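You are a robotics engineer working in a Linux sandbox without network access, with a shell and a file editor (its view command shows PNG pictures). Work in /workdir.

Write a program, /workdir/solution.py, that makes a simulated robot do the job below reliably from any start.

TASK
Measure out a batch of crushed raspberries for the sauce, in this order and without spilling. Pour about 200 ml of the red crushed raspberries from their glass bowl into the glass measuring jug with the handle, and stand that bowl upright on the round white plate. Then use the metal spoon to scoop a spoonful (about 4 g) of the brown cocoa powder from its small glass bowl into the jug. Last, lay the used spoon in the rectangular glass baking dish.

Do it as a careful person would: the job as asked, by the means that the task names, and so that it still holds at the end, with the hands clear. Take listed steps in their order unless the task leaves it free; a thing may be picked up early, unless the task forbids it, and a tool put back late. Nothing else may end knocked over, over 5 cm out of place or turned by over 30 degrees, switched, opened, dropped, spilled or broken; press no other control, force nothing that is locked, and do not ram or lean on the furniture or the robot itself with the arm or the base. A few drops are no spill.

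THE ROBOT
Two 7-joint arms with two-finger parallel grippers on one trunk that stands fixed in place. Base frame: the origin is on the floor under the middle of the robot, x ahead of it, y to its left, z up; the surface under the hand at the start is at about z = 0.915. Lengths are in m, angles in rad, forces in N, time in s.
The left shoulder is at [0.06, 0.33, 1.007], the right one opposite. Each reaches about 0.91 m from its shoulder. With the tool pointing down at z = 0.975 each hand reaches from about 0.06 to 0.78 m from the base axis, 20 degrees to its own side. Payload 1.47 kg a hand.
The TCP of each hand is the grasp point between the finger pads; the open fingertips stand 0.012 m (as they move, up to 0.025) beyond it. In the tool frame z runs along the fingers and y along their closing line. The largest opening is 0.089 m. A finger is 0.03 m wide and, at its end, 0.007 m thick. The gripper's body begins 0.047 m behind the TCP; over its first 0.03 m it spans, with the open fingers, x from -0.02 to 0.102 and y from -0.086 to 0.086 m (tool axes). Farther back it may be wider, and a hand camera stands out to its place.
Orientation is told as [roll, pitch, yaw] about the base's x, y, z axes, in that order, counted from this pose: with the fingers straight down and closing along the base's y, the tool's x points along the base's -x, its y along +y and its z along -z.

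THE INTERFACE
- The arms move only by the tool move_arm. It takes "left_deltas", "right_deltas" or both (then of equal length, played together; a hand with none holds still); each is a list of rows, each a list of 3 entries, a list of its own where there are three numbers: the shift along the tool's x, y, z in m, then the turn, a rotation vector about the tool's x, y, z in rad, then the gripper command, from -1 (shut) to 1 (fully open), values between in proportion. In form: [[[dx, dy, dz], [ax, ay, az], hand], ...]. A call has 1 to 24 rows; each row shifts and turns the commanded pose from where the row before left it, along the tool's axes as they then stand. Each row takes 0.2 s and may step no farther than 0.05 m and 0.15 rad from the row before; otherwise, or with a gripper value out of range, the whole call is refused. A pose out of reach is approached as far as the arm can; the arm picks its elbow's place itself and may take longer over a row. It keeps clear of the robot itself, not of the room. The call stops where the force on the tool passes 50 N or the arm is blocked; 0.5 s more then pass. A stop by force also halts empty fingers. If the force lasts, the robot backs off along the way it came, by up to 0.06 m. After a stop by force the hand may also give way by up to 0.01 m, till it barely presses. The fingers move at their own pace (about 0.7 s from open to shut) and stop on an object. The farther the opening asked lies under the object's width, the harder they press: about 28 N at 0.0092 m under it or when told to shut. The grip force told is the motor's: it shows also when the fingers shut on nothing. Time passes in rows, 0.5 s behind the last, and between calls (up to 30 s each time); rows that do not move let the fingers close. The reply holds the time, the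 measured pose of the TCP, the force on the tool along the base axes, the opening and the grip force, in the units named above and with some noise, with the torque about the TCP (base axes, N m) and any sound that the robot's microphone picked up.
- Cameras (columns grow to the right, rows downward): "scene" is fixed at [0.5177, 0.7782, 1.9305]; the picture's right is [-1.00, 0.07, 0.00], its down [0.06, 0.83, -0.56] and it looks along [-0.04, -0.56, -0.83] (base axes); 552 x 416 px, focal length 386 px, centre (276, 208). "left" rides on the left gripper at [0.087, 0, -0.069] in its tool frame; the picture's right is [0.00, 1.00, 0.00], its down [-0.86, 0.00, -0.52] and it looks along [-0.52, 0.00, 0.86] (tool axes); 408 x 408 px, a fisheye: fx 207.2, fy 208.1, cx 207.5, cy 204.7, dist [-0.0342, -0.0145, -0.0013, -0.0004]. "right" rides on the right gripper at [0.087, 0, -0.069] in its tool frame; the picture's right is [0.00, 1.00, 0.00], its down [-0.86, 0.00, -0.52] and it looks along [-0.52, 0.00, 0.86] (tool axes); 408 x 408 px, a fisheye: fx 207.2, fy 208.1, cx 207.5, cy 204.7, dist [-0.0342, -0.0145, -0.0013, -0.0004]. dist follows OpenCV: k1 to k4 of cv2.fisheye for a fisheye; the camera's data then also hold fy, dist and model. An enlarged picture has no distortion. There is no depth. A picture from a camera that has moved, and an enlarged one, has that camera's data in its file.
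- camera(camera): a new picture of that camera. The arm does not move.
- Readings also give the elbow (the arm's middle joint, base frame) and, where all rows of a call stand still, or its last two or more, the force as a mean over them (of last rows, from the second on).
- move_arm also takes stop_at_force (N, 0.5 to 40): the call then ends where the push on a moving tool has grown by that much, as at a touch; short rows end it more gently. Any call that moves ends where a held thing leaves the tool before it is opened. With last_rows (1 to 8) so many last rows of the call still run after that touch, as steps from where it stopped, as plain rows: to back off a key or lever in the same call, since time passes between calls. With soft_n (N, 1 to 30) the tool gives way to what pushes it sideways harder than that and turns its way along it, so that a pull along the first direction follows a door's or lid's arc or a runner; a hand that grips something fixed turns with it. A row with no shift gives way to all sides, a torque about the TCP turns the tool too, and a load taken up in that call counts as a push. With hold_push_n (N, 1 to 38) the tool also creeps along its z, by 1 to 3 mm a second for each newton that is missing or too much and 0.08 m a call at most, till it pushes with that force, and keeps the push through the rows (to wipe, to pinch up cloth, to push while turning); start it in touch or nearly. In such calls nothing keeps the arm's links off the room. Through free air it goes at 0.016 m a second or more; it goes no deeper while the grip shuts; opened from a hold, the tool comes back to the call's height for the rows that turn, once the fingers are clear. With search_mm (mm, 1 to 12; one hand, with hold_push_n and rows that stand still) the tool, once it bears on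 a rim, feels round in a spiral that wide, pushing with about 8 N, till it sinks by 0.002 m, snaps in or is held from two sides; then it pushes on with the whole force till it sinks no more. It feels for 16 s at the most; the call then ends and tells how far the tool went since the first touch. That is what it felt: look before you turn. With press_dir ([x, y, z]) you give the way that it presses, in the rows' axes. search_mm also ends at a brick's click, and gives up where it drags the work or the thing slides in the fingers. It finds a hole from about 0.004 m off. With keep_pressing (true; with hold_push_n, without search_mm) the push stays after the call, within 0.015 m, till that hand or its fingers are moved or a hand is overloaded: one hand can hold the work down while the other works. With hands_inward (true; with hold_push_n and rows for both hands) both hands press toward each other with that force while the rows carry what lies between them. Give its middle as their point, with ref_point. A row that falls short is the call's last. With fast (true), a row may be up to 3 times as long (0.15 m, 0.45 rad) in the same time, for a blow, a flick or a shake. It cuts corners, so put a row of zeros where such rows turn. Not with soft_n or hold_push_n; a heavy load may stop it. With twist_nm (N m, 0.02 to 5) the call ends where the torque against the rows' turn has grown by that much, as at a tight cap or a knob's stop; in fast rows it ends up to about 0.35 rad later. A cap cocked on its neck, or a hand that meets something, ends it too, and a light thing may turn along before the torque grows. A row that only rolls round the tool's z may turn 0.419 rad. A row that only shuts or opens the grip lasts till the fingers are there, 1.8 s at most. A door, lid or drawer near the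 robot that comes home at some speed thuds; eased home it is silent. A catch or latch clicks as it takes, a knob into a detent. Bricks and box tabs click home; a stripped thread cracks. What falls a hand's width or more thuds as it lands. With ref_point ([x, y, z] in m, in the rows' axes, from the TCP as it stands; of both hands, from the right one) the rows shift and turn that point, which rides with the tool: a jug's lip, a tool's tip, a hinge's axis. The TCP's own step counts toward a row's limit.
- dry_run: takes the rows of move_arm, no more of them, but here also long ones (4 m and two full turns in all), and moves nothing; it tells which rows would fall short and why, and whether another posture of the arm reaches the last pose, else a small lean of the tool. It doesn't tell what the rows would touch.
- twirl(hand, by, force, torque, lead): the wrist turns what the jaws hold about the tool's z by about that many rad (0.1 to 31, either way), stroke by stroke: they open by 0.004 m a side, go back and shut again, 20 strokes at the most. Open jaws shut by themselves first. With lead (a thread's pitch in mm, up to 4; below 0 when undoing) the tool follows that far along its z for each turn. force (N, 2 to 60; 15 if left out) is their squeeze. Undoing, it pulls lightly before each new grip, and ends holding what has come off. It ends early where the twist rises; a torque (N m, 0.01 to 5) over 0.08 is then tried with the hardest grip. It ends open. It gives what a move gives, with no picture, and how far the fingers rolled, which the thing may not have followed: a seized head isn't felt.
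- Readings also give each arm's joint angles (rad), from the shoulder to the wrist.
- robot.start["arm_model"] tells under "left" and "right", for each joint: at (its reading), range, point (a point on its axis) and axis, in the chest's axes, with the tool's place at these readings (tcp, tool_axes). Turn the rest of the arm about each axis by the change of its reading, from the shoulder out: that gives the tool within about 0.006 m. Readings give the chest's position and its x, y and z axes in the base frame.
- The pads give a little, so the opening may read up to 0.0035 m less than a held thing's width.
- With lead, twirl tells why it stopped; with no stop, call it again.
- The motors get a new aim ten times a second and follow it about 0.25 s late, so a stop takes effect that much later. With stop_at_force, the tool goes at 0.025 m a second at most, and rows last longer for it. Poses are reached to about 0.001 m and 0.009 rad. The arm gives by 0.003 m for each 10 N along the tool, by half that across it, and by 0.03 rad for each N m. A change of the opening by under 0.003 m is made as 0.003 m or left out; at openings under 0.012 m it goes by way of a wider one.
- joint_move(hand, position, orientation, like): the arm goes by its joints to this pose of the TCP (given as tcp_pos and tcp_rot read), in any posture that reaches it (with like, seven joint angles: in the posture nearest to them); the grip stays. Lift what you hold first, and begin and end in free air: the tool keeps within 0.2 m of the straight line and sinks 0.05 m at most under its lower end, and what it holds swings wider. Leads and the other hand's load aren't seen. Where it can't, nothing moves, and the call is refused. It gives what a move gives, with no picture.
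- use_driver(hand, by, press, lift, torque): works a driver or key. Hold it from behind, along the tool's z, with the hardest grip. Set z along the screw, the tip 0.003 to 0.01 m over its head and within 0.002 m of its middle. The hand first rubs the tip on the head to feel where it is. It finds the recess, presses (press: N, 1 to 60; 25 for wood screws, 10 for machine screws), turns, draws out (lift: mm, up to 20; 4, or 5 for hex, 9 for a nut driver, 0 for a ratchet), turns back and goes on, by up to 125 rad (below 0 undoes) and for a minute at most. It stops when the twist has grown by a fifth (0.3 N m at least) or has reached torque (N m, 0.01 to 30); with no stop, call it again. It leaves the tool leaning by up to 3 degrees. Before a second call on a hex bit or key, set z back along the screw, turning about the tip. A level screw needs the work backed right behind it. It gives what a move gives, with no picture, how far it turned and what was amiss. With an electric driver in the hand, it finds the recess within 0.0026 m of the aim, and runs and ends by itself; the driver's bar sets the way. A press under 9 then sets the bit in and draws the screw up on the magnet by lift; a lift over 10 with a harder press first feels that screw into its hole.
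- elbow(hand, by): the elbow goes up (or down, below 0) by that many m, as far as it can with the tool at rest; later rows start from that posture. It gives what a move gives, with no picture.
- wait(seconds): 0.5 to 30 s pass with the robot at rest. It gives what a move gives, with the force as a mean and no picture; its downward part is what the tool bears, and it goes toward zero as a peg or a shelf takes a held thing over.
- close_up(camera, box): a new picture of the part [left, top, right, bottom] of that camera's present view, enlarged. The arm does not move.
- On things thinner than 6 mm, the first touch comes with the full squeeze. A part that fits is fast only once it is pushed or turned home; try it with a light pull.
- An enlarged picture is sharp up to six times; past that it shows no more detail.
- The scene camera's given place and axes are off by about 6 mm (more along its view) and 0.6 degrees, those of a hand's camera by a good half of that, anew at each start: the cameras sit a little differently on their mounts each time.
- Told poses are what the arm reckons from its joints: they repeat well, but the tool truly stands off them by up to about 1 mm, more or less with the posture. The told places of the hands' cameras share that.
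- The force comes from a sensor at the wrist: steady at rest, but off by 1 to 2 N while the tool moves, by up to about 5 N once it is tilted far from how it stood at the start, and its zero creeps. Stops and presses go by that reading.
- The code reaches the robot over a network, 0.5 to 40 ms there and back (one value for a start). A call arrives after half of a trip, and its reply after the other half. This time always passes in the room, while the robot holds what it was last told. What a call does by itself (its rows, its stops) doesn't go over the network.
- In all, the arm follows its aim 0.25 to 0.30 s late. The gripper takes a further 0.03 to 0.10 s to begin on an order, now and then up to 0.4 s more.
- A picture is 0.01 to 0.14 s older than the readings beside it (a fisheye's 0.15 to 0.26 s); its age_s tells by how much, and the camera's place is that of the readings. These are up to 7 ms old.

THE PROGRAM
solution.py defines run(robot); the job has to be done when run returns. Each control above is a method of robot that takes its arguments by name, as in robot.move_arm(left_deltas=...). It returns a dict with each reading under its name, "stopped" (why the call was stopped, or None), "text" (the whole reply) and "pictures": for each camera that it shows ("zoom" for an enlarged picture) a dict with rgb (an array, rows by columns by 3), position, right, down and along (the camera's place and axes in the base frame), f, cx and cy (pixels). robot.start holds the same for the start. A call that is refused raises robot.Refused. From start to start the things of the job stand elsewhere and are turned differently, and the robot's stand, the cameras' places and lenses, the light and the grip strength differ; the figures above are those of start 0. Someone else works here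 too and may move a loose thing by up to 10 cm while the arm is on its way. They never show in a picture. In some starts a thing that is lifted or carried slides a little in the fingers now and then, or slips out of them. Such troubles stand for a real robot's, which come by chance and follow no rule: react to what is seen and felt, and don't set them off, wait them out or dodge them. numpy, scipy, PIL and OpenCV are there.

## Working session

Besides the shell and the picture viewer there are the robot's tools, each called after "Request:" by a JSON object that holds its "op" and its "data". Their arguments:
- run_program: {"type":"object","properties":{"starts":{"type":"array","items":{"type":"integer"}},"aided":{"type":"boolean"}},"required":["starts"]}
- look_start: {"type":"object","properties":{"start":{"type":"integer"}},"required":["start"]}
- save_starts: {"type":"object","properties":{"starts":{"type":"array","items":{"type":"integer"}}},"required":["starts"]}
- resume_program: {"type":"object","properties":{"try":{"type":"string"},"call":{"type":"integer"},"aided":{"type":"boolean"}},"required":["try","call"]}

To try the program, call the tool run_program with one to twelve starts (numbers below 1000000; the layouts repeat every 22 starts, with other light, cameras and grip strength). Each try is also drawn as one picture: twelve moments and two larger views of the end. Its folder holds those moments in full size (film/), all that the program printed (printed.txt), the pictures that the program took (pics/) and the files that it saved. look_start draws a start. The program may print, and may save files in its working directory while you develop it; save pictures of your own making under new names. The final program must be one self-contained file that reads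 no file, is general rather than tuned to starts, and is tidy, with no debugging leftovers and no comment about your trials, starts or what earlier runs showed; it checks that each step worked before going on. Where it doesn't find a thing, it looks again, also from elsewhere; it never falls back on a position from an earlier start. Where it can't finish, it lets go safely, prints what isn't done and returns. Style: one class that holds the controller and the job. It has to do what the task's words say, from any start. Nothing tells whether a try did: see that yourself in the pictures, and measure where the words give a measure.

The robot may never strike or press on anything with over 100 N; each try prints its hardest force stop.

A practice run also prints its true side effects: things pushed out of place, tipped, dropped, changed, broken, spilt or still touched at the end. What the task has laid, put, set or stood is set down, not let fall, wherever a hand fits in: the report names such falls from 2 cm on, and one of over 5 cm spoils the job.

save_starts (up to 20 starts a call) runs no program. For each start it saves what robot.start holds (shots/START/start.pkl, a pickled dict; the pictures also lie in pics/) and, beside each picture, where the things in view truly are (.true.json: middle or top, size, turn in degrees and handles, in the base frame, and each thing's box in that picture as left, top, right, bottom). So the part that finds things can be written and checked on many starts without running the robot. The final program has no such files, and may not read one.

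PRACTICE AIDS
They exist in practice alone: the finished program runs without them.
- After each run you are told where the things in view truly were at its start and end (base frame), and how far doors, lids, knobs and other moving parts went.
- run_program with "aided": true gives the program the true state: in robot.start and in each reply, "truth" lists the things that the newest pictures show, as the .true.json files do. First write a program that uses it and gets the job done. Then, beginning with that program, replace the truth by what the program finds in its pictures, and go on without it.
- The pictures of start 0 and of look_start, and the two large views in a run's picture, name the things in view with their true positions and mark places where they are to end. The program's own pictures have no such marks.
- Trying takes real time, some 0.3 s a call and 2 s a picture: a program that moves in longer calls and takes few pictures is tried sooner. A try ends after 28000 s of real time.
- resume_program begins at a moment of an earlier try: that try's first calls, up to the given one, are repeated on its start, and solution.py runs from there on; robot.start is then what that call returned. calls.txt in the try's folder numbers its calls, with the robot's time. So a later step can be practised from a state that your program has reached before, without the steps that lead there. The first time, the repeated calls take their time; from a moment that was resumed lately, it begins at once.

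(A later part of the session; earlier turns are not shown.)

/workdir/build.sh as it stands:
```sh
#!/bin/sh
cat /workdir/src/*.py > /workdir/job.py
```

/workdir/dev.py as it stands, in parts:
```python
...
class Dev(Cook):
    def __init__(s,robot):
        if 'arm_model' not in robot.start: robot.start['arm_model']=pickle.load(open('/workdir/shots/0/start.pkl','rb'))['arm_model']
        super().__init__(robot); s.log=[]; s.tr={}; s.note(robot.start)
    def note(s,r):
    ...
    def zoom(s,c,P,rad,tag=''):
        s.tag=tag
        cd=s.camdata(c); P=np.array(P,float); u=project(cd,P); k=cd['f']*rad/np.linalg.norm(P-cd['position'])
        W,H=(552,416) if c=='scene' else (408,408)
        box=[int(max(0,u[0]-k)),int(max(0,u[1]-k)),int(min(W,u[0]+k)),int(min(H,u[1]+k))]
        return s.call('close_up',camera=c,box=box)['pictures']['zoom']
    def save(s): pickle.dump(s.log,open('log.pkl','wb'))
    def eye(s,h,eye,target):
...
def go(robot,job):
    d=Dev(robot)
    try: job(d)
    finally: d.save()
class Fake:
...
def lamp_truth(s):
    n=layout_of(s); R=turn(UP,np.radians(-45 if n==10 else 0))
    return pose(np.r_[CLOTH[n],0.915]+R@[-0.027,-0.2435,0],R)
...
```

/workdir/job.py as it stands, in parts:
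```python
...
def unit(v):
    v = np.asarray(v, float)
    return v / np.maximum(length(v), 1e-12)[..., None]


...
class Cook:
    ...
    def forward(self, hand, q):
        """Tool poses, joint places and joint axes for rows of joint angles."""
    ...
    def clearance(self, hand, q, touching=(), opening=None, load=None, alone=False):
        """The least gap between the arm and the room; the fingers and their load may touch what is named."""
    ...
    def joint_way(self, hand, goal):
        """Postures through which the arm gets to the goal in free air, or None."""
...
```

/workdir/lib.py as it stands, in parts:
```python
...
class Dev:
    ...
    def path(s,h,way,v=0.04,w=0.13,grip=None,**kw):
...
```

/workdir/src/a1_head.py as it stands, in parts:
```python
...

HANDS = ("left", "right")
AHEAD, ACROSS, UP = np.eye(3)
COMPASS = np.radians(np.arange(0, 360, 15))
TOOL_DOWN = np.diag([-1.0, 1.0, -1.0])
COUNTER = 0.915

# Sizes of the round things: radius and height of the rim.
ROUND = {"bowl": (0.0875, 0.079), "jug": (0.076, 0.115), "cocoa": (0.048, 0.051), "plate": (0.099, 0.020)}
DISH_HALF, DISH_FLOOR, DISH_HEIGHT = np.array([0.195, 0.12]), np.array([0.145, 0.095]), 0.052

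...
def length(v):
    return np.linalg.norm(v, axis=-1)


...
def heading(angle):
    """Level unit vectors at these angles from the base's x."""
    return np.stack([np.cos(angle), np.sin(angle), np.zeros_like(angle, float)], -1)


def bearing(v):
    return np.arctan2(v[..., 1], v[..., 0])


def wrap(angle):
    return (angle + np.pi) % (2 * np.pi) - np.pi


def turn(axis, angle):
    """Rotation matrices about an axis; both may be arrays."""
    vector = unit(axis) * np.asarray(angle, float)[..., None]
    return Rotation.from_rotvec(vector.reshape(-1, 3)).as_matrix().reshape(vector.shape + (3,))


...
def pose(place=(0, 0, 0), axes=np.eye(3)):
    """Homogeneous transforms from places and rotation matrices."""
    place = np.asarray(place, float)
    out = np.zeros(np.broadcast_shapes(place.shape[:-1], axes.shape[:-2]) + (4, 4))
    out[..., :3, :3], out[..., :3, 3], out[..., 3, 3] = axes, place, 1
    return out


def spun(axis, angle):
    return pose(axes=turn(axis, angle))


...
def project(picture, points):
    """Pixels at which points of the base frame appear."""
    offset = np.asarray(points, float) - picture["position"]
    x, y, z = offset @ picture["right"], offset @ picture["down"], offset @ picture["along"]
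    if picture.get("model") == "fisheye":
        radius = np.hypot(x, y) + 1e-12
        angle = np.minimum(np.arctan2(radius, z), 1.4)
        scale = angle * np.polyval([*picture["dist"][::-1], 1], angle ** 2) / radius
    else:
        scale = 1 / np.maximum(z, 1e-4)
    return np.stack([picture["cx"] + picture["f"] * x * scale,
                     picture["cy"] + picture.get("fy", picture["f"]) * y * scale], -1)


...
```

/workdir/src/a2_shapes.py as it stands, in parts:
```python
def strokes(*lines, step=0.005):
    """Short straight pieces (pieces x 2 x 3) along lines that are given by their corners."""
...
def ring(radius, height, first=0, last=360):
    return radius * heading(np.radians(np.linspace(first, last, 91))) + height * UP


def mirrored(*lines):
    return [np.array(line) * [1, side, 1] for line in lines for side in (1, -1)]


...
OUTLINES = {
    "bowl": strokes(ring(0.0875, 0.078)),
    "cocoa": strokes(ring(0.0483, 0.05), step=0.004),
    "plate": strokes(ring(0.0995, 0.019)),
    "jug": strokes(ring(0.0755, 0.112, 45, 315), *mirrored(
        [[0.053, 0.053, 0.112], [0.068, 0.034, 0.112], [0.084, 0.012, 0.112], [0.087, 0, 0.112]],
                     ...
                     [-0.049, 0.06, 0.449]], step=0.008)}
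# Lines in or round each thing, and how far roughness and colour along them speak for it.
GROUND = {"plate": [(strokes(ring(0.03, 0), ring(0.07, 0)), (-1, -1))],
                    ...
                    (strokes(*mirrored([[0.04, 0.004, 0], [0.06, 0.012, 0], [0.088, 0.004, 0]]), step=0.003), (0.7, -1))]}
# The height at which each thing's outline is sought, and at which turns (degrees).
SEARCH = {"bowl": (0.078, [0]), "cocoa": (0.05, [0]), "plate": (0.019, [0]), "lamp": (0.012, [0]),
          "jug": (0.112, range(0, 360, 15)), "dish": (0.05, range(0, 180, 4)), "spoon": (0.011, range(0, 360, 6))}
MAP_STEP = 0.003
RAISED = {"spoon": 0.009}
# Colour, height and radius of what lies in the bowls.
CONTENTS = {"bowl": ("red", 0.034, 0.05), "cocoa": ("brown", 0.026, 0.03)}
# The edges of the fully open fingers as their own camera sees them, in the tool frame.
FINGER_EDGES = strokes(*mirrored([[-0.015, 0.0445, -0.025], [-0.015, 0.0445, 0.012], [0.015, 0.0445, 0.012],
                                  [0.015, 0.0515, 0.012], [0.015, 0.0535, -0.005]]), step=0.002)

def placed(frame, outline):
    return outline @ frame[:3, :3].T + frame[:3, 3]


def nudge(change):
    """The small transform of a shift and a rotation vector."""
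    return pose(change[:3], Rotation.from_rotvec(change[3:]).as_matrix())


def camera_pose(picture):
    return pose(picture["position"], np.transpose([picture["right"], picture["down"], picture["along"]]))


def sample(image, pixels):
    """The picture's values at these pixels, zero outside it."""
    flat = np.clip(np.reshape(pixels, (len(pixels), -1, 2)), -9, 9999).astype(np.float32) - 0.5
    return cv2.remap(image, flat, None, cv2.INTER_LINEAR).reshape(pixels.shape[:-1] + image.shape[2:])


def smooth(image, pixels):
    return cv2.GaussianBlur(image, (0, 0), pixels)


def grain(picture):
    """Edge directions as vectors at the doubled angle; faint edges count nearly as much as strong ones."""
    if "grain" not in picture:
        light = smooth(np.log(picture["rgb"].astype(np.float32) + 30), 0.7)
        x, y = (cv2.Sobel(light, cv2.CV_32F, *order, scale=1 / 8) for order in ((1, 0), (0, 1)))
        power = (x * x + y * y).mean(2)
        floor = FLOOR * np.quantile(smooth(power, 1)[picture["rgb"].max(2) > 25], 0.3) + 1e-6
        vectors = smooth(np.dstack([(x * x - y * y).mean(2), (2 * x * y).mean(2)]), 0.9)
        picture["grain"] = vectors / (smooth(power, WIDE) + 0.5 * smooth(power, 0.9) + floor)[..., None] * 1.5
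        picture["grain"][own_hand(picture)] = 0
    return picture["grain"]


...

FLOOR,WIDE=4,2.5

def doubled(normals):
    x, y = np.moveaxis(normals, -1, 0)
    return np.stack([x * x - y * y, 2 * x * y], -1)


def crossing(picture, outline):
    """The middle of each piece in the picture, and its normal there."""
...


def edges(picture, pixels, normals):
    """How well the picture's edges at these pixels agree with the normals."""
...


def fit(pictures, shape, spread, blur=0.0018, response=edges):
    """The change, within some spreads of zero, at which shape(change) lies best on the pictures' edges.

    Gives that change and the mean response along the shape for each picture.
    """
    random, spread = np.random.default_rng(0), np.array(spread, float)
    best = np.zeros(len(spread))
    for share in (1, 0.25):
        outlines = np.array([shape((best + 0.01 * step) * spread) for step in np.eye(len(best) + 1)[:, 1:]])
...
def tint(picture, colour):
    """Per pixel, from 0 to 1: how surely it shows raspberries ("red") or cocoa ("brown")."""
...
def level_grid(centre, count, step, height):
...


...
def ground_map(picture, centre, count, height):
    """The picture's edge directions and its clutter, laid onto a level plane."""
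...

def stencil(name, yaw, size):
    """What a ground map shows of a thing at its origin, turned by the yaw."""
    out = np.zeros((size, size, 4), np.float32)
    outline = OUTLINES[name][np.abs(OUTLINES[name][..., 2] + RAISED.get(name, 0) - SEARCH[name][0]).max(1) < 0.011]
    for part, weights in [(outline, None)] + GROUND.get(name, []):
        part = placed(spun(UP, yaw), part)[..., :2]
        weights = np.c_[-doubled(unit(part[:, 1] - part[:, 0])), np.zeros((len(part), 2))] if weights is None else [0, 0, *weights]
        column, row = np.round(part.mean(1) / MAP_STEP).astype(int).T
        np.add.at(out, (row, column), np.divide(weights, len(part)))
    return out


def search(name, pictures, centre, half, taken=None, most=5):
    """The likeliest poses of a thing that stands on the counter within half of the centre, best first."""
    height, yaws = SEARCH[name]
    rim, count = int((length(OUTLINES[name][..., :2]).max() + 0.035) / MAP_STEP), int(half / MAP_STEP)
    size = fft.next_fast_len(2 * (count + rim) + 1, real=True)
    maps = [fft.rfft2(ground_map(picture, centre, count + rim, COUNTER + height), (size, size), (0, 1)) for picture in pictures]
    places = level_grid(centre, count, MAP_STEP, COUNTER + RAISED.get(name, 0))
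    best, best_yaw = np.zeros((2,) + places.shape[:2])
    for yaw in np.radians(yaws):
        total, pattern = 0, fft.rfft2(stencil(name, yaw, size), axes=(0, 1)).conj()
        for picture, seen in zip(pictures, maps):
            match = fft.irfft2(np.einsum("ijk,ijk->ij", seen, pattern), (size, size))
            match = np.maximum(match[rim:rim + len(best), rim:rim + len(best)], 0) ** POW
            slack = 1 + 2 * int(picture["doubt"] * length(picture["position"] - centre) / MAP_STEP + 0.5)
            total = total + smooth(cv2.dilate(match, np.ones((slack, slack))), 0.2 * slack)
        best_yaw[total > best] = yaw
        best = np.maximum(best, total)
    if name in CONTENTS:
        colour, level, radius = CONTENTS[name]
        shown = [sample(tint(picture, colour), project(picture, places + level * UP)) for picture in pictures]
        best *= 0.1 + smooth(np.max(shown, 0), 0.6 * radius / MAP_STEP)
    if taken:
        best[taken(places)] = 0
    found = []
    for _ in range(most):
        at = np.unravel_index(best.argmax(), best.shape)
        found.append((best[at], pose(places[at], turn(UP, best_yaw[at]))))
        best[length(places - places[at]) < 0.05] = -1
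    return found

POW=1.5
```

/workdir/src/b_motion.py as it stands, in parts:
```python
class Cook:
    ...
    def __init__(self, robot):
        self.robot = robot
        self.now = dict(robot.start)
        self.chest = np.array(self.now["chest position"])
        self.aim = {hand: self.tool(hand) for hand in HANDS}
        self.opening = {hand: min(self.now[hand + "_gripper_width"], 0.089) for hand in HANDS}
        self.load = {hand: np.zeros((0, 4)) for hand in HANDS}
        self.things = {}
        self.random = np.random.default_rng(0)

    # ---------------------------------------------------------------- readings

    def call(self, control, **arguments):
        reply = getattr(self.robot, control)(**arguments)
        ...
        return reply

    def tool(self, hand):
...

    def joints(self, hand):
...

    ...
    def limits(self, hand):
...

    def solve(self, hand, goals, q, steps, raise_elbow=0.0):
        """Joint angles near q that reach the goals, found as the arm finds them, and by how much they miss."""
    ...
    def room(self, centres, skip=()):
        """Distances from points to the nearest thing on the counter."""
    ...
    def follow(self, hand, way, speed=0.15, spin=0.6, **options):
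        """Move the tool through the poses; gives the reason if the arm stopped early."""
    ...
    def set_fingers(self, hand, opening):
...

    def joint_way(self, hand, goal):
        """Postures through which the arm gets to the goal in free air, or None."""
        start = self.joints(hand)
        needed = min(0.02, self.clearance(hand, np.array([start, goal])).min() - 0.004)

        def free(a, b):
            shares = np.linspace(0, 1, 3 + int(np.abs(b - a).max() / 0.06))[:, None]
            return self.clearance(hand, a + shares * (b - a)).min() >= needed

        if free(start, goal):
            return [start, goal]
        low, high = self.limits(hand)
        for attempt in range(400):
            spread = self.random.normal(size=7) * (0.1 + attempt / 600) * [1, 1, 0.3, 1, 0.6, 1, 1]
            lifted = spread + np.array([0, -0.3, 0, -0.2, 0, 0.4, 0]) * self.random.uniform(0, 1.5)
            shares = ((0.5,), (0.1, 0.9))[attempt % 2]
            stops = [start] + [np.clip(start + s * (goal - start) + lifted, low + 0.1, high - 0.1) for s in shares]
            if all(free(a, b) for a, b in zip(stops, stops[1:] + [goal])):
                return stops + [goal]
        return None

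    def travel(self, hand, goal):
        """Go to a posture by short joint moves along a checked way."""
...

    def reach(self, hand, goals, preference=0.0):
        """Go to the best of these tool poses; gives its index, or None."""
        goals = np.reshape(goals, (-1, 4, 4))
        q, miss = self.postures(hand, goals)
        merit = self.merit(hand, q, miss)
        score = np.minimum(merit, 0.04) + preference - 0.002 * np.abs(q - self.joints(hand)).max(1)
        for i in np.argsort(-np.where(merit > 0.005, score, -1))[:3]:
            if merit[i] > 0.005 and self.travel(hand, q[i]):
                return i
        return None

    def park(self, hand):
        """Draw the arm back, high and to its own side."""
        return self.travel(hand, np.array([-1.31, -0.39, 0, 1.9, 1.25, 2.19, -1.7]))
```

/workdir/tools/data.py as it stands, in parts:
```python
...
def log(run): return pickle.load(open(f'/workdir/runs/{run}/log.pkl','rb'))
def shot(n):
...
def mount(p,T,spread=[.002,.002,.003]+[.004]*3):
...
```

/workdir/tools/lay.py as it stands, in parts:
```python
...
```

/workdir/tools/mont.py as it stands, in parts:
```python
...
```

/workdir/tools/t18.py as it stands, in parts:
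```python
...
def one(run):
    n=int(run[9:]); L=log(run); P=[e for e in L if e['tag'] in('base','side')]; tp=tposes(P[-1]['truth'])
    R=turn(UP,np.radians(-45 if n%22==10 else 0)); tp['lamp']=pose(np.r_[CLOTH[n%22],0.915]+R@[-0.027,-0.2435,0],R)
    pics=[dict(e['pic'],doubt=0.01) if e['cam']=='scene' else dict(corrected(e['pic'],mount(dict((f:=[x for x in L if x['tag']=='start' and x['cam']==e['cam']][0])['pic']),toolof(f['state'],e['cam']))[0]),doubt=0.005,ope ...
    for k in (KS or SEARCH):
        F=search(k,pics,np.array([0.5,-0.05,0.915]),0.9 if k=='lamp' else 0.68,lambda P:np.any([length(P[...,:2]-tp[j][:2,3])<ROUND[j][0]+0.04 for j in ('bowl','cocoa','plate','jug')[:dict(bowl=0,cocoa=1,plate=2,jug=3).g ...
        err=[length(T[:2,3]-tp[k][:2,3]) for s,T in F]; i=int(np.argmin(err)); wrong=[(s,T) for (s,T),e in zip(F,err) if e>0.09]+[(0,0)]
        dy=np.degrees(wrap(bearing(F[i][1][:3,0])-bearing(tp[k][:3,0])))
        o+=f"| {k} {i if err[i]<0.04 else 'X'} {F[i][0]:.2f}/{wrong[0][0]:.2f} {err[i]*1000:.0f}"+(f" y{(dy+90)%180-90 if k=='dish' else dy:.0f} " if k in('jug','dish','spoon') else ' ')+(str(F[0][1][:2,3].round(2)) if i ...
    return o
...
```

```bash
cd /workdir && python - <<'E'
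s=open('src/a2_shapes.py').read()
s=s.replace('FLOOR * np','4 * np').replace('smooth(power, WIDE)','smooth(power, 2.5)').replace('\nFLOOR,WIDE=4,2.5\n','').replace('** POW','** 1.5').replace('\nPOW=1.5\n','\n')
s=s.replace('''[[-0.015, 0.0445, -0.025], [-0.015, 0.0445, 0.012], [0.015, 0.0445, 0.012],
                                  [0.015, 0.0515, 0.012], [0.015, 0.0535, -0.005]]''','''[[-0.015, 0.0445, -0.026], [-0.015, 0.0445, 0.0105], [0.015, 0.0445, 0.0105],
                                  [0.015, 0.0515, 0.0105], [0.015, 0.0535, -0.006]]''')
a=s.index('def search')
s=s[:a]+'''def search(name, pictures, centre, half, bonus=None, most=1):
    """Scores and poses of a thing that stands at the centre's level and within half of it, best first."""
    height, yaws = SEARCH[name]
    rim, count = int((length(OUTLINES[name][..., :2]).max() + 0.035) / MAP_STEP), int(half / MAP_STEP)
    size = (fft.next_fast_len(2 * (count + rim) + 1, real=True),) * 2
    maps = [fft.rfft2(ground_map(picture, centre, count + rim, centre[2] + height), size, (0, 1)) for picture in pictures]
    places = level_grid(centre, count, MAP_STEP, centre[2])
    best, best_yaw = np.zeros((2,) + places.shape[:2])
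    for yaw in np.radians(yaws):
        total, pattern = 0, fft.rfft2(stencil(name, yaw, size[0]), axes=(0, 1)).conj()
        for picture, seen in zip(pictures, maps):
            match = fft.irfft2(np.einsum("ijk,ijk->ij", seen, pattern), size)
            match = np.maximum(match[rim:rim + len(best), rim:rim + len(best)], 0) ** 1.5
            slack = 1 + 2 * int(picture["doubt"] * length(picture["position"] - centre) / MAP_STEP + 0.8)
            total = total + smooth(cv2.dilate(match, np.ones((slack, slack))), 0.2 * slack)
        best_yaw[total > best] = yaw
        best = np.maximum(best, total)
    if name in CONTENTS:
        colour, level, radius = CONTENTS[name]
        shown = [sample(tint(picture, colour), project(picture, places + level * UP)) for picture in pictures]
        best *= 0.1 + smooth(np.max(shown, 0), 0.6 * radius / MAP_STEP)
    if bonus:
        best *= bonus(places)
    found = []
    for _ in range(most):
        at = np.unravel_index(best.argmax(), best.shape)
        found.append((best[at], pose(places[at], turn(UP, best_yaw[at]))))
        best[length(places - places[at]) < 0.05] = -1
    return found

'''
s=s.replace('RAISED = {"spoon": 0.009}\n','').replace(' + RAISED.get(name, 0)','').replace('"spoon": (0.011,','"spoon": (0.002,').replace('CONTENTS = {"bowl": ("red", 0.034, 0.05)','CONTENTS = {"bowl": ("red", 0.028, 0.045)')
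open('src/a2_shapes.py','w').write(s)
s=open('src/b_motion.py').read()
s=s.replace('''        self.things = {}
''','''        self.things = {}
        self.cameras = {camera: dict(picture) for camera, picture in self.now["pictures"].items()}
        self.lens = {hand: np.linalg.inv(self.tool(hand)) @ camera_pose(self.cameras[hand]) for hand in HANDS}
        self.mount = {camera: np.eye(4) for camera in CAMERAS}
        self.doubt = {"scene": 0.011, "left": 0.005, "right": 0.005}
''')
a=s.index('    def park')
s=s[:a]+'''    def park(self, hand, station=0):
        """Draw the arm back to a high lookout on its own side."""
        return np.abs(self.joints(hand) - LOOKOUTS[station]).max() < 0.05 or self.travel(hand, LOOKOUTS[station])
'''
open('src/b_motion.py','w').write(s)
s=open('src/a1_head.py').read()
s=s.replace('HANDS = ("left", "right")\n','HANDS = ("left", "right")\nCAMERAS = HANDS + ("scene",)\n').replace('COUNTER = 0.915\n','''COUNTER = 0.915

# Postures from which a hand's camera looks across the counter, down on its own side, and ahead.
LOOKOUTS = np.array([[-1.31, -0.39, 0, 1.9, 1.25, 2.19, -1.7], [0.37, -1.11, 0.07, 2.17, -0.65, 1.47, 0.62]])
''')
open('src/a1_head.py','w').write(s)
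E
cat > src/c1_look.py <<'E'

    # ---------------------------------------------------------------- looking

    def corrected(self, camera, picture):
        """A picture with its camera's true place, as far as that is known."""
        frame = camera_pose(picture) @ self.mount[camera]
        return dict(picture, position=frame[:3, 3], right=frame[:3, 0], down=frame[:3, 1], along=frame[:3, 2],
                    camera=camera, doubt=self.doubt[camera], opening=self.now.get(camera + "_gripper_width"))

    def picture(self, camera):
        return self.corrected(camera, self.call("camera", camera=camera)["pictures"][camera])

    def enlarged(self, camera, centre, radius, finest=0.0009):
        """The best picture that the camera gives of a ball, with pixels no finer than asked; None if out of view."""
        data = self.cameras[camera]
        if camera in HANDS:
            frame = self.tool(camera) @ self.lens[camera]
            data = dict(data, position=frame[:3, 3], right=frame[:3, 0], down=frame[:3, 1], along=frame[:3, 2])
        size, middle = np.array(data["rgb"].shape[1::-1]), project(data, centre)
        distance = length(centre - data["position"])
        half = data["f"] * radius / distance
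        if (np.abs(middle - size / 2) > size / 2 + 0.1 * half).any():
            return None
        low, high = np.maximum(middle - half, 0), np.minimum(middle + half, size)
        if camera in HANDS and length(np.maximum(size / 2 - low, high - size / 2)) > 225:
            return self.picture(camera)
        box = np.r_[low, high].round().astype(int).tolist()
        picture = self.corrected(camera, self.call("close_up", camera=camera, box=box)["pictures"]["zoom"])
        scale = distance / picture["f"] / finest
        if scale < 1:
            picture["rgb"] = cv2.resize(picture["rgb"], None, fx=scale, fy=scale, interpolation=cv2.INTER_AREA)
            picture.update({key: picture[key] * scale for key in ("f", "fy", "cx", "cy") if key in picture})
        return picture

    def calibrate(self, pictures, outline, spread):
        """Find how a camera sits on its mount from edges whose place is known; tells how well they show."""
        frame = camera_pose(pictures[0])
        change, scores = fit(pictures, lambda change: placed(frame @ np.linalg.inv(frame @ nudge(change)), outline),
                             spread, blur=0)
        self.mount[pictures[0]["camera"]] = self.mount[pictures[0]["camera"]] @ nudge(change)
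        return scores.mean()

    def elsewhere(self, name, places):
        """Whether the other things leave room for this one at the places."""
        return self.room(places * [1, 1, 0] + (COUNTER + 0.01) * UP, (name, "dish", "lamp")) > 0.03

    def examine(self, name, guess, half, cameras=CAMERAS):
        """Score and pose of a thing within half of a guess, from enlarged pictures."""
        centre, radius = guess[:3, 3], length(OUTLINES[name][OUTLINES[name][..., 2] < 0.2][:, :2]).max()
        pictures = [self.enlarged(camera, centre + SEARCH[name][0] * UP, radius + half + 0.02) for camera in cameras]
        pictures = [picture for picture in pictures if picture]
        if not pictures:
            return 0.0, guess
        score, rough = search(name, pictures, centre, half, lambda places: 1 + 0.2 * (length(places - centre) < 0.01))[0]
        if name == "lamp":
            turns = rough @ spun(UP, np.radians(np.arange(0, 360, 8)))
            views = [dict(self.picture(camera), doubt=0.015) for camera in cameras]
            rough = max(turns, key=lambda lamp: sum(edges(view, *crossing(view, placed(lamp, OUTLINES[name]))).mean() for view in views))

        def standing(change):
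            return rough @ nudge([*change[:2], 0, 0, 0, change[2]])

        def shape(change):
            return placed(standing(change), OUTLINES[name])

        spread = [0.003, 0.003, 0.06 * (len(SEARCH[name][1]) > 1)]
        change, scores = fit(pictures, shape, spread)
        near = [picture for picture, seen in zip(pictures, scores)
                if seen > 0.6 * scores.max() and length(picture["position"] - centre) < 0.35]
        if near:
            change, _ = fit(near, shape, spread)
        self.last = score, scores
        return score, standing(change)

    def survey(self):
        """Find all the things; where one does not show, look again from elsewhere."""
        pictures = []
        for hand in HANDS:
            self.calibrate([dict(self.corrected(hand, self.cameras[hand]), opening=None, doubt=0)],
                           placed(self.tool(hand), FINGER_EDGES), [0.002, 0.002, 0.003, 0.004, 0.004, 0.004])
            self.opening[hand] = 0.0
        for station in (1, 0):
            for hand in HANDS:
                self.park(hand, station)
                self.set_fingers(hand, 0.0)
                pictures.append(self.picture(hand))
        pictures.append(self.picture("scene"))
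        for name in SEARCH:
            centre = np.array([0.5, -0.05, COUNTER + 0.009 * (name == "spoon")])
            found = search(name, pictures, centre, 0.95 if name == "lamp" else 0.7, lambda places: self.elsewhere(name, places), 4)
            examined = [self.examine(name, guess, 0.025) + (self.last,) for score, guess in found if score > 0.7 * found[0][0]]
            best = max(examined, key=lambda pair: pair[0])
            self.things[name] = best[1]
            self.debug(name, [round(float(s), 2) for s, _ in found], [round(float(e[0]), 2) for e in examined], best[2][1].round(2))
E
git mv 2>/dev/null; mv src/c_plan.py src/c2_plan.py
python - <<'E'
s=open('/workdir/src/a2_shapes.py').read()
s=s.replace('''"plate": (0.019, [0]), "lamp": (0.012, [0]),
          "jug": (0.112, range(0, 360, 15)), "dish": (0.05, range(0, 180, 4)), "spoon": (0.002, range(0, 360, 6))}''','''"plate": (0.019, [0]), "jug": (0.112, range(0, 360, 15)),
          "lamp": (0.012, [0]), "dish": (0.05, range(0, 180, 4)), "spoon": (0.002, range(0, 360, 6))}''')
open('/workdir/src/a2_shapes.py','w').write(s)
s=open('/workdir/dev.py').read()
s=s.replace("        super().__init__(robot); s.log=[]","        if not set(CAMERAS)<=set(robot.start.get('pictures') or {}): robot.start['pictures']={c:robot.camera(camera=c)['pictures'][c] for c in CAMERAS}\n        super().__init__(robot); s.log=[]")
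s=s.replace("    def save(s)","""    def debug(s,*a): print(f"[{s.now['clock']:.0f}]",*a,file=open('debug.txt','a'))
    def true(s,k):
        t=s.tr.get(dict(bowl='empty glass bowl',jug='glass measuring jug',cocoa='small bowl of cocoa',plate='side plate',dish='glass baking dish',spoon='spoon').get(k))
        if k=='lamp' and s.tr: return s.lamp_truth()
        if t is None: return None
        c=np.array(t['centre']); a=np.radians(t['yaw'])
        if k!='spoon': c[2]=t['foot_top_z'][0]
        if k=='jug': c=c+heading(a)*0.027
        return pose(c,turn(UP,a))
    def err(s,k,T=None):
        t=s.true(k); T=s.things[k] if T is None else T
        if t is None: return ''
        dy=np.degrees(wrap(bearing(T[:3,0])-bearing(t[:3,0])))
        return f"{k}:{((T-t)[:3,3]*1000).round().astype(int).tolist()}"+(f"y{(dy+90)%180-90 if k=='dish' else dy:.0f}" if k in('jug','dish','spoon','lamp') else '')
    def save(s)""")
open('/workdir/dev.py','w').write(s)
E
./build.sh
cat > solution.py <<'E'
import sys; sys.path.insert(0,'/workdir')
from dev import *
def run(robot): go(robot,job)
def job(d):
    t=time.process_time(); d.survey()
    d.debug(*[d.err(k) for k in d.things],round(time.process_time()-t))
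E
```

```text
(no output)
```

Request:
{"op": "run_program", "data": {"starts": [132,133,136,137,164], "aided": true}}

```text
start 132: the program ran to its end; ended at 53 s after 53 calls; force stops 0; side effects: none; picture: runs/025_start132/film.png
truly, at the start (base frame, m): empty glass bowl middle [0.483, 0.183, 0.955], turned 89.0 degrees; glass measuring jug middle [0.384, -0.058, 0.972], turned 85.0 degrees; side plate middle [0.758, 0.149, 0.925], turned 93.0 degrees; spoon middle [0.477, -0.284, 0.924], turned -81.0 degrees; small bowl of cocoa middle [0.631, -0.032, 0.94], turned -6.0 degrees; glass baking dish middle [0.478, 0.482, 0.941], turned -5.0 degrees
truly, at the end (base frame, m): empty glass bowl middle [0.483, 0.183, 0.955], turned 89.0 degrees; glass measuring jug middle [0.384, -0.058, 0.972], turned 85.0 degrees; side plate middle [0.758, 0.149, 0.925], turned 93.0 degrees; spoon middle [0.477, -0.284, 0.924], turned -81.0 degrees; small bowl of cocoa middle [0.631, -0.032, 0.94], turned -6.0 degrees; glass baking dish middle [0.478, 0.482, 0.941], turned -5.0 degrees

start 133: the program ran to its end; ended at 53 s after 56 calls; force stops 0; side effects: none; picture: runs/025_start133/film.png
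truly, at the start (base frame, m): empty glass bowl middle [0.507, 0.059, 0.955], turned 4.0 degrees; glass measuring jug middle [0.468, -0.173, 0.972], turned -1.0 degrees; side plate middle [0.883, 0.161, 0.925], turned -174.0 degrees; spoon middle [0.644, -0.429, 0.924], turned 126.0 degrees; small bowl of cocoa middle [0.675, -0.16, 0.94], turned -51.0 degrees; glass baking dish middle [0.543, 0.387, 0.941], turned -73.0 degrees
truly, at the end (base frame, m): empty glass bowl middle [0.507, 0.059, 0.955], turned 4.0 degrees; glass measuring jug middle [0.468, -0.173, 0.972], turned -1.0 degrees; side plate middle [0.883, 0.161, 0.925], turned -174.0 degrees; spoon middle [0.644, -0.429, 0.924], turned 126.0 degrees; small bowl of cocoa middle [0.675, -0.16, 0.94], turned -51.0 degrees; glass baking dish middle [0.543, 0.387, 0.941], turned -73.0 degrees
truly, parts that move: plate cupboard right door turns from 0 (shut) to 100 (open) degrees: 0 at the start, 0 to 0 on the way, 0 at the end

start 136: the program ran to its end; ended at 42 s after 50 calls; force stops 0; side effects: none; picture: runs/025_start136/film.png
truly, at the start (base frame, m): empty glass bowl middle [0.458, 0.311, 0.955], turned -84.0 degrees; glass measuring jug middle [0.38, 0.073, 0.972], turned 90.0 degrees; side plate middle [0.757, 0.259, 0.925], turned -55.0 degrees; spoon middle [0.348, -0.242, 0.924], turned 165.0 degrees; small bowl of cocoa middle [0.55, 0.07, 0.94], turned 180.0 degrees; glass baking dish middle [0.45, 0.55, 0.941], turned 180.0 degrees
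truly, at the end (base frame, m): empty glass bowl middle [0.458, 0.311, 0.955], turned -84.0 degrees; glass measuring jug middle [0.38, 0.073, 0.972], turned 90.0 degrees; side plate middle [0.757, 0.259, 0.925], turned -55.0 degrees; spoon middle [0.348, -0.242, 0.924], turned 165.0 degrees; small bowl of cocoa middle [0.55, 0.07, 0.94], turned 180.0 degrees; glass baking dish middle [0.45, 0.55, 0.941], turned 180.0 degrees

start 137: the program ran to its end; ended at 49 s after 47 calls; force stops 0; side effects: none; picture: runs/025_start137/film.png
truly, at the start (base frame, m): empty glass bowl middle [0.45, 0.019, 0.955], turned 7.0 degrees; glass measuring jug middle [0.534, -0.229, 0.972], turned -10.0 degrees; side plate middle [0.856, -0.019, 0.925], turned 54.0 degrees; spoon middle [0.441, -0.442, 0.924], turned -125.0 degrees; small bowl of cocoa middle [0.647, -0.392, 0.94], turned 9.0 degrees; glass baking dish middle [0.54, 0.294, 0.941], turned -2.0 degrees
truly, at the end (base frame, m): empty glass bowl middle [0.45, 0.019, 0.955], turned 7.0 degrees; glass measuring jug middle [0.534, -0.229, 0.972], turned -10.0 degrees; side plate middle [0.856, -0.019, 0.925], turned 54.0 degrees; spoon middle [0.441, -0.442, 0.924], turned -125.0 degrees; small bowl of cocoa middle [0.647, -0.392, 0.94], turned 9.0 degrees; glass baking dish middle [0.54, 0.294, 0.941], turned -2.0 degrees
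truly, parts that move: plate cupboard right door turns from 0 (shut) to 100 (open) degrees: 0 at the start, 0 to 0 on the way, 0 at the end

start 164: the program ran to its end; ended at 43 s after 71 calls; force stops 0; side effects: none; picture: runs/025_start164/film.png
truly, at the start (base frame, m): empty glass bowl middle [0.495, -0.354, 0.955], turned 45.0 degrees; glass measuring jug middle [0.32, -0.5, 0.972], turned 45.0 degrees; side plate middle [0.643, -0.516, 0.925], turned 45.0 degrees; spoon middle [0.13, -0.618, 0.924], turned -162.0 degrees; small bowl of cocoa middle [0.451, -0.583, 0.94], turned -45.0 degrees; glass baking dish middle [0.707, -0.212, 0.941], turned 135.0 degrees
truly, at the end (base frame, m): empty glass bowl middle [0.495, -0.354, 0.955], turned 45.0 degrees; glass measuring jug middle [0.32, -0.5, 0.972], turned 45.0 degrees; side plate middle [0.643, -0.516, 0.925], turned 45.0 degrees; spoon middle [0.13, -0.618, 0.924], turned -162.0 degrees; small bowl of cocoa middle [0.451, -0.583, 0.94], turned -45.0 degrees; glass baking dish middle [0.707, -0.212, 0.941], turned 135.0 degrees; colander middle [0.622, 0.481, 0.992], turned 45.0 degrees
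truly, parts that move: plate cupboard left door turns from 0 (shut) to 100 (open) degrees: 0 at the start, 0 to 0 on the way, 0 at the end
REFUSED joint_move it found no way there; nothing moved
```

```bash
cd /workdir; for r in runs/025*; do echo $r; cat $r/debug.txt; done
```

```text
runs/025_start132
[39] bowl [3.72, 0.92, 0.4, 0.39] [3.11] [0.6  0.55 0.28]
[39] cocoa [3.24, 0.45, 0.2, 0.17] [3.53] [0.58 0.66 0.28]
[39] plate [3.83, 0.55, 0.48, 0.45] [3.1] [0.59 0.46 0.4 ]
[39] jug [2.42, 0.87, 0.69, 0.65] [2.56] [0.52 0.6  0.19]
[39] lamp [1.96, 0.66, 0.65, 0.54] [2.32] [0.2  0.32 0.09]
[39] dish [0.99, 0.96, 0.8, 0.62] [1.64, 0.51, 0.49] [0.1  0.63 0.35]
[39] spoon [3.56, 1.56, 1.49, 1.43] [2.6] [0.36 0.   0.24]
[39] bowl:[-1, 1, 0] cocoa:[-1, 4, 0] plate:[-1, 4, 0] jug:[-1, 3, 0]y1 lamp:[-5, 2, 0]y0 dish:[-2, 7, 0]y1 spoon:[1, 1, 0]y3 14
runs/025_start133
[38] bowl [3.69, 0.81, 0.79, 0.53] [3.21] [0.7  0.68 0.22]
[38] cocoa [2.41, 0.58, 0.37, 0.25] [3.06] [0.47 0.7  0.2 ]
[38] plate [3.88, 0.94, 0.76, 0.7] [2.94] [0.56 0.51 0.19]
[38] jug [2.52, 0.98, 0.82, 0.81] [2.65] [0.61 0.69 0.16]
[38] lamp [1.6, 0.62, 0.47, 0.45] [1.94] [0.17 0.34 0.11]
[38] dish [0.9, 0.87, 0.75, 0.63] [1.32, 0.67, 0.45, 0.58] [0.19 0.63 0.2 ]
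[38] spoon [5.42, 2.41, 2.05, 1.92] [4.44] [0.44 0.67 0.24]
[38] bowl:[-2, -2, 0] cocoa:[-2, -1, 0] plate:[-4, -2, 0] jug:[0, -2, 0]y-1 lamp:[0, 0, 0]y8 dish:[-1, -8, 0]y-0 spoon:[-1, 0, 0]y-0 14
runs/025_start136
[30] bowl [3.15, 0.61, 0.57, 0.27] [1.93] [0.17 0.57 0.32]
[30] cocoa [3.49, 0.42, 0.33, 0.18] [3.43] [0.67 0.6  0.27]
[30] plate [3.55, 0.9, 0.64, 0.41] [3.08] [0.63 0.45 0.31]
[30] jug [2.89, 1.03, 0.93, 0.82] [2.84] [0.62 0.63 0.15]
[30] lamp [2.51, 0.76, 0.72, 0.66] [2.55] [0.19 0.35 0.11]
[30] dish [0.85, 0.78, 0.64, 0.59] [1.5, 0.37, 0.38] [0.07 0.59 0.3 ]
[30] spoon [3.5, 1.63, 1.6, 1.57] [3.39] [0.58 0.25 0.24]
[30] bowl:[4, -1, 0] cocoa:[2, 3, 0] plate:[2, 4, 0] jug:[2, 3, 0]y1 lamp:[4, -1, 0]y0 dish:[4, -5, 0]y1 spoon:[2, 8, 0]y3 12
runs/025_start137
[37] bowl [4.16, 0.98, 0.71, 0.64] [3.28] [0.68 0.62 0.33]
[37] cocoa [3.11, 0.23, 0.14, 0.14] [3.23] [0.41 0.82 0.38]
[37] plate [4.75, 0.97, 0.64, 0.56] [3.31] [0.5  0.49 0.35]
[37] jug [2.56, 1.04, 0.89, 0.76] [2.49] [0.43 0.59 0.21]
[37] lamp [2.26, 0.81, 0.59, 0.48] [2.6] [0.2  0.33 0.22]
[37] dish [1.48, 0.75, 0.68, 0.6] [1.63] [0.36 0.57 0.3 ]
[37] spoon [2.65, 1.75, 1.63, 1.61] [2.13] [0.4  0.   0.34]
[37] bowl:[2, 1, 0] cocoa:[2, 3, 0] plate:[3, 2, 0] jug:[3, 2, 0]y-1 lamp:[3, 1, 0]y0 dish:[2, 2, 0]y-1 spoon:[3, -3, 0]y1 12
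runs/025_start164
[28] bowl [2.53, 0.78, 0.64, 0.63] [2.74] [0.46 0.31 0.34]
[28] cocoa [1.39, 0.24, 0.18, 0.11] [1.94] [0.31 0.   0.31]
[28] plate [3.3, 0.67, 0.67, 0.59] [3.2] [0.31 0.88 0.38]
[28] jug [1.49, 0.86, 0.68, 0.66] [1.69] [0.53 0.   0.26]
[28] lamp [0.58, 0.47, 0.45, 0.43] [0.34, 0.14, 0.3, 0.14] [0.08 0.04 0.01]
[28] dish [1.8, 0.84, 0.53, 0.52] [2.04] [0.66 0.57 0.39]
[28] spoon [2.27, 2.24, 2.22, 2.1] [1.44, 1.85, 1.68, 1.62] [0.15 0.52 0.35]
[28] bowl:[0, -2, 0] cocoa:[-6, -3, 0] plate:[2, -4, 0] jug:[-5, -3, 0]y0 lamp:[395, 812, 0]y-171 dish:[-2, -5, 0]y0 spoon:[464, 378, 0]y-58 15
```

```bash
cd /workdir && grep -n "joint_move" runs/025_start164/calls.txt | cut -c1-260 | head -12; python tools/lay.py 10 | cut -c1-200
```

```text
1:1 2.5 s joint_move
2:2 8.2 s joint_move
5:5 12.4 s joint_move
8:8 15.5 s joint_move
9:9 17.1 s joint_move
10:10 18.7 s joint_move
11:11 20.3 s joint_move
12:12 22.0 s joint_move
15:15 24.4 s joint_move
16:16 26.0 s joint_move
17:17 27.4 s joint_move
--- 10 L [0.3163, -0.0504, 1.2381] R [0.2116, -0.2406, 1.3358] cam [ 0.9534 -0.0103  1.8396] 412.1
  bowl:0.495,-0.354  dish:0.707,-0.212 y135  jug:0.32,-0.5 y45 h[0.254, -0.566]  plate:0.643,-0.516  cocoa:0.451,-0.583  spoon:0.13,-0.618 y-162 h[0.155, -0.61]
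```

```bash
cd /workdir && cat > tools/t20.py <<'E'
from data import *
for n in (10,32):
    d=Dev(Fake(n)); d.opening={h:0 for h in HANDS}; print(d.joints('left'),d.joints('right'))
    d.now['left_joint angles']=LOOKOUTS[1]
    st=d.joint_way('right',LOOKOUTS[1]); print(np.array(st))
    for s in np.linspace(0,1,5):
        q=st[0]+s*(st[1]-st[0]); print(q,d.forward('right',q)[0][0][:3,3],d.clearance('right',q[None]))
L=log('025_start164'); print([ (e['state']['right_joint angles'],e['state']['left_joint angles']) for e in L[:2]])
E
cd tools; python t20.py; sed -n 1,8p ../runs/025_start164/calls.txt
```

```text
[ 0.946  0.131  0.038  1.077 -0.005  1.934 -2.161] [ 0.911 -0.51  -0.141  1.302 -0.096  2.342 -2.419]
[[ 0.911 -0.51  -0.141  1.302 -0.096  2.342 -2.419]
 [ 0.37  -1.11   0.07   2.17  -0.65   1.47   0.62 ]]
[ 0.911 -0.51  -0.141  1.302 -0.096  2.342 -2.419] [ 0.212  -0.2407  1.3356] [0.0813]
[ 0.7758 -0.66   -0.0882  1.519  -0.2345  2.124  -1.6593] [ 0.2463 -0.2702  1.3226] [0.1193]
[ 0.6405 -0.81   -0.0355  1.736  -0.373   1.906  -0.8995] [ 0.2724 -0.3047  1.3145] [0.1435]
[ 0.5052 -0.96    0.0173  1.953  -0.5115  1.688  -0.1397] [ 0.2884 -0.3387  1.3117] [0.1453]
[ 0.37 -1.11  0.07  2.17 -0.65  1.47  0.62] [ 0.2949 -0.3664  1.3115] [0.1433]
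[ 0.888  0.131  0.065  0.99  -0.009  2.021 -2.194] [ 1.213 -0.632 -0.358  1.381 -0.293  2.339 -2.428]
[[ 1.213 -0.632 -0.358  1.381 -0.293  2.339 -2.428]
 [ 0.37  -1.11   0.07   2.17  -0.65   1.47   0.62 ]]
[ 1.213 -0.632 -0.358  1.381 -0.293  2.339 -2.428] [ 0.2497 -0.3011  1.3172] [0.081]
[ 1.0023 -0.7515 -0.251   1.5782 -0.3822  2.1218 -1.666 ] [ 0.2711 -0.3188  1.3086] [0.1196]
[ 0.7915 -0.871  -0.144   1.7755 -0.4715  1.9045 -0.904 ] [ 0.2852 -0.3377  1.3065] [0.1436]
[ 0.5807 -0.9905 -0.037   1.9728 -0.5608  1.6872 -0.142 ] [ 0.2924 -0.3543  1.3088] [0.1454]
[ 0.37 -1.11  0.07  2.17 -0.65  1.47  0.62] [ 0.2949 -0.366   1.3114] [0.1435]
[([0.934, -0.597, -0.127, 1.367, -0.103, 2.365, -2.388], [0.367, -0.593, 0.124, 1.703, 2.456, -1.475, -2.44]), ([0.663, -0.853, -0.031, 1.768, -0.384, 1.92, -0.878], [0.367, -0.593, 0.124, 1.703, 2.456, -1.475, -2.44])]
1 2.5 s joint_move
2 8.2 s joint_move
3 10.0 s move_arm
4 10.0 s camera
5 12.4 s joint_move
6 14.0 s move_arm
7 14.0 s camera
8 15.5 s joint_move
```

```bash
cd /workdir && cat > tools/t20.py <<'E'
from data import *
for n in (132,133,136,137,164):
    L=log(f'025_start{n}'); print(n,[ (e['cam'],e['state'][e['cam']+'_joint angles']) for e in L[:4]])
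st,_=shot(10); print(np.array(st['arm_model']['left']['range']).T, st['arm_model']['left']['at'])
E
cd tools; python t20.py; ls ../runs/025_start164; grep -n "joint_move" -A2 ../runs/025_start164/printed.txt | head
```

```text
132 [('left', [0.377, -0.595, 0.122, 1.707, 2.454, -1.477, -2.44]), ('right', [0.36, -0.599, 0.126, 1.705, 2.463, -1.47, -2.447]), ('left', [-1.234, -0.389, -0.052, 1.902, 1.234, 2.166, -1.691]), ('right', [-1.23, -0.389, -0.054, 1.899, 1.232, 2.166, -1.691])]
133 [('left', [0.375, -0.595, 0.12, 1.707, 2.456, -1.475, -2.438]), ('right', [0.377, -0.597, 0.124, 1.709, 2.454, -1.475, -2.438]), ('left', [-1.229, -0.389, -0.058, 1.902, 1.232, 2.164, -1.691]), ('right', [-1.23, -0.393, -0.056, 1.906, 1.232, 2.162, -1.696])]
136 [('left', [0.796, -1.086, 0.014, 2.131, -0.887, 1.716, 0.827]), ('right', [0.386, -0.597, 0.119, 1.71, 2.45, -1.478, -2.433]), ('left', [-1.236, -0.389, -0.051, 1.901, 1.236, 2.166, -1.691]), ('right', [-1.237, -0.394, -0.051, 1.906, 1.236, 2.164, -1.691])]
137 [('left', [0.374, -0.595, 0.124, 1.709, 2.452, -1.477, -2.435]), ('right', [0.36, -0.6, 0.127, 1.712, 2.461, -1.468, -2.445]), ('left', [-1.234, -0.393, -0.052, 1.902, 1.23, 2.164, -1.693]), ('right', [-1.234, -0.393, -0.052, 1.904, 1.232, 2.162, -1.693])]
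164 [('left', [0.367, -0.593, 0.124, 1.703, 2.456, -1.475, -2.44]), ('right', [0.663, -0.853, -0.031, 1.768, -0.384, 1.92, -0.878]), ('left', [-1.23, -0.389, -0.052, 1.901, 1.232, 2.164, -1.691]), ('right', [-1.23, -0.389, -0.054, 1.899, 1.23, 2.164, -1.689])]
[[-3.0543 -2.0246 -3.0543 -0.0524 -3.0543 -1.6581 -3.0543]
 [ 3.0543  2.0595  3.0543  3.1591  3.0543  3.1067  3.0543]] [0.94544, 0.13055, 0.03822, 1.07669, -0.00506, 1.93452, -2.16019]
calls.txt
debug.txt
film
film.png
log.pkl
pics
printed.txt
solution.py
1:REFUSED joint_move it found no way there; nothing moved
```

```bash
cd /workdir && python - <<'E'
s=open('src/b_motion.py').read()
a=s.index('    def joint_way'); b=s.index('    def reach')
s=s[:a]+'''    def free_way(self, hand, goal):
        """Tool poses that lead the arm through free air to a posture, or None."""
        start = self.joints(hand)
        needed = min(0.02, self.clearance(hand, np.array([start, goal])).min() - 0.004)
        low, high = self.limits(hand)
        for attempt in range(300):
            spread = self.random.normal(size=7) * (0.1 + attempt / 500) * [1, 1, 0, 1, 0.6, 1, 1]
            lifted = spread + np.array([0, -0.3, 0, -0.2, 0, 0.4, 0]) * self.random.uniform(0, 1.5)
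            shares = ((0.5,), (0.1, 0.9))[attempt % 2] if attempt else ()
            stops = [start] + [np.clip(start + s * (goal - start) + lifted, low + 0.1, high - 0.1) for s in shares] + [goal]
            postures = np.concatenate([np.linspace(a, b, 2 + int(np.abs(b - a).max() / 0.12))[1:]
                                       for a, b in zip(stops, stops[1:])])
            if self.clearance(hand, postures).min() < needed:
                continue
            way, q, worst, taken = self.forward(hand, postures)[0], start[None], 0, []
            for tool in way:
                q, miss = self.solve(hand, tool[None], q, 3)
                worst = max(worst, miss[0])
                taken.append(q[0])
            if worst < 0.004 and self.clearance(hand, np.array(taken)).min() >= needed - 0.005:
                return way
        return None

    def travel(self, hand, goal):
        """Go to a posture along a checked way; tells whether the arm got there."""
        way = self.free_way(hand, goal)
        if way is None or self.follow(hand, way, speed=0.24, spin=0.72):
            return False
        elbows = self.forward(hand, np.array([goal, self.joints(hand)]))[1][:, 3]
        if elbows[0, 2] > elbows[1, 2] + 0.005:
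            self.call("elbow", hand=hand, by=float(elbows[0, 2] - elbows[1, 2]))
        return True

'''+s[b:]
s=s.replace('''        return np.abs(self.joints(hand) - LOOKOUTS[station]).max() < 0.05 or self.travel(hand, LOOKOUTS[station])''','''        there = np.abs(self.forward(hand, LOOKOUTS[station])[0][0] - self.aim[hand]).max() < 0.02
        return there or self.travel(hand, LOOKOUTS[station])''')
open('src/b_motion.py','w').write(s)

s=open('src/a2_shapes.py').read()
a=s.index('def stencil'); b=s.index('def search')
s=s[:a]+'''def stencils(name, yaw, size):
    """What a ground map shows of a thing at its origin, turned by the yaw: one pattern for each of its parts."""
    out = np.zeros((1 + (name in PARTS), size, size, 4), np.float32)
    outline = OUTLINES[name][np.abs(OUTLINES[name][..., 2] - SEARCH[name][0]).max(1) < 0.011]
    for pieces, weights in [(outline, None)] + GROUND.get(name, []):
        part = PARTS.get(name, np.zeros_like)(pieces[:, 0, 0]).astype(int)
        pieces = placed(spun(UP, yaw), pieces)[..., :2]
        if weights is None:
            weights = np.c_[-doubled(unit(pieces[:, 1] - pieces[:, 0])), np.zeros((len(part), 2))]
        column, row = np.round(pieces.mean(1) / MAP_STEP).astype(int).T
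        np.add.at(out, (part, row, column), weights / np.bincount(part)[part, None])
    return out


'''+s[b:]
s=s.replace('''        total, pattern = 0, fft.rfft2(stencil(name, yaw, size[0]), axes=(0, 1)).conj()''','''        total, patterns = 0, fft.rfft2(stencils(name, yaw, size[0]), axes=(1, 2)).conj()''')
s=s.replace('''            match = fft.irfft2(np.einsum("ijk,ijk->ij", seen, pattern), size)
            match = np.maximum(match[rim:rim + len(best), rim:rim + len(best)], 0) ** 1.5
''','''            parts = fft.irfft2(np.einsum("ijk,pijk->pij", seen, patterns), size)
            parts = np.maximum(parts[:, rim:rim + len(best), rim:rim + len(best)], 0)
            match = parts.prod(0) ** (1.5 / len(parts))
''')
a=s.index('# Lines in or round'); b=s.index('# The height at which')
s=s[:a]+'''# Lines in or round each thing, with weights for a ground map's layers: the last two are roughness and colour.
GROUND = {"plate": [(strokes(ring(0.03, 0), ring(0.07, 0)), [0, 0, -1, -1])],
          "lamp": [(strokes(ring(0.045, 0)), [0, 0, -0.5, -1])],
          "dish": [(strokes(*mirrored([[-0.12, 0.02, 0], [0.12, 0.02, 0]], [[-0.12, 0.07, 0], [0.12, 0.07, 0]])), [0, 0, -1, -1]),
                   (OUTLINES["dish"], [0, 0, 0, -0.5])],
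          "spoon": [(strokes(*mirrored([[-0.125, 0, 0], [-0.108, 0, 0], [-0.1, 0.022, 0], [0.015, 0.022, 0],
                                        [0.05, 0.036, 0], [0.09, 0.032, 0], [0.11, 0, 0], [0.125, 0, 0]])), [0, 0, -2, -2]),
                    (strokes(*mirrored([[0.04, 0.004, 0], [0.06, 0.012, 0], [0.088, 0.004, 0]]), step=0.003), [0, 0, 0.7, -1])]}
# Long things must show both their parts, so that a mere straight edge does not pass for them.
PARTS = {"spoon": lambda x: x > 0.03, "dish": lambda x: np.abs(x) > 0.138}
'''+s[b:]
open('src/a2_shapes.py','w').write(s)
s=open('tools/t18.py').read()
s=s.replace("np.array([0.5,-0.05,0.915])","np.array([0.5,-0.05,0.915+0.009*(k=='spoon')])").replace("lambda P:np.any(","lambda P:~np.any("); open('tools/t18.py','w').write(s)
E
./build.sh; cd tools; time OMP_NUM_THREADS=1 python t18.py dish spoon
```

```text
121 | dish 0 0.97/0.69 9 y-1 | spoon 0 1.81/0.93 5 y1 
122 | dish 0 1.07/0.81 5 y0 | spoon 0 2.10/0.75 1 y-3 
123 | dish 0 1.17/0.87 8 y1 | spoon 0 1.16/1.06 9 y5 
124 | dish 0 1.39/0.89 6 y-1 | spoon 0 1.40/0.79 9 y-1 
125 | dish 0 1.27/0.69 9 y0 | spoon 0 1.60/0.91 2 y0 
126 | dish 0 1.18/0.81 5 y0 | spoon 0 1.85/1.14 4 y-2 
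127 | dish 0 1.45/0.71 6 y1 | spoon 0 1.35/1.00 1 y5 
128 | dish 0 1.12/0.83 5 y-2 | spoon 0 1.92/0.93 4 y0 
129 | dish 0 1.23/0.85 5 y0 | spoon 0 2.10/0.84 5 y-4 
130 | dish 0 1.33/0.89 7 y0 | spoon 0 2.71/1.07 5 y-1 
142 | dish 0 1.44/0.49 17 y1 | spoon 0 1.15/1.15 1 y6 
real	0m50.481s
user	1m30.045s
sys	0m1.133s
```

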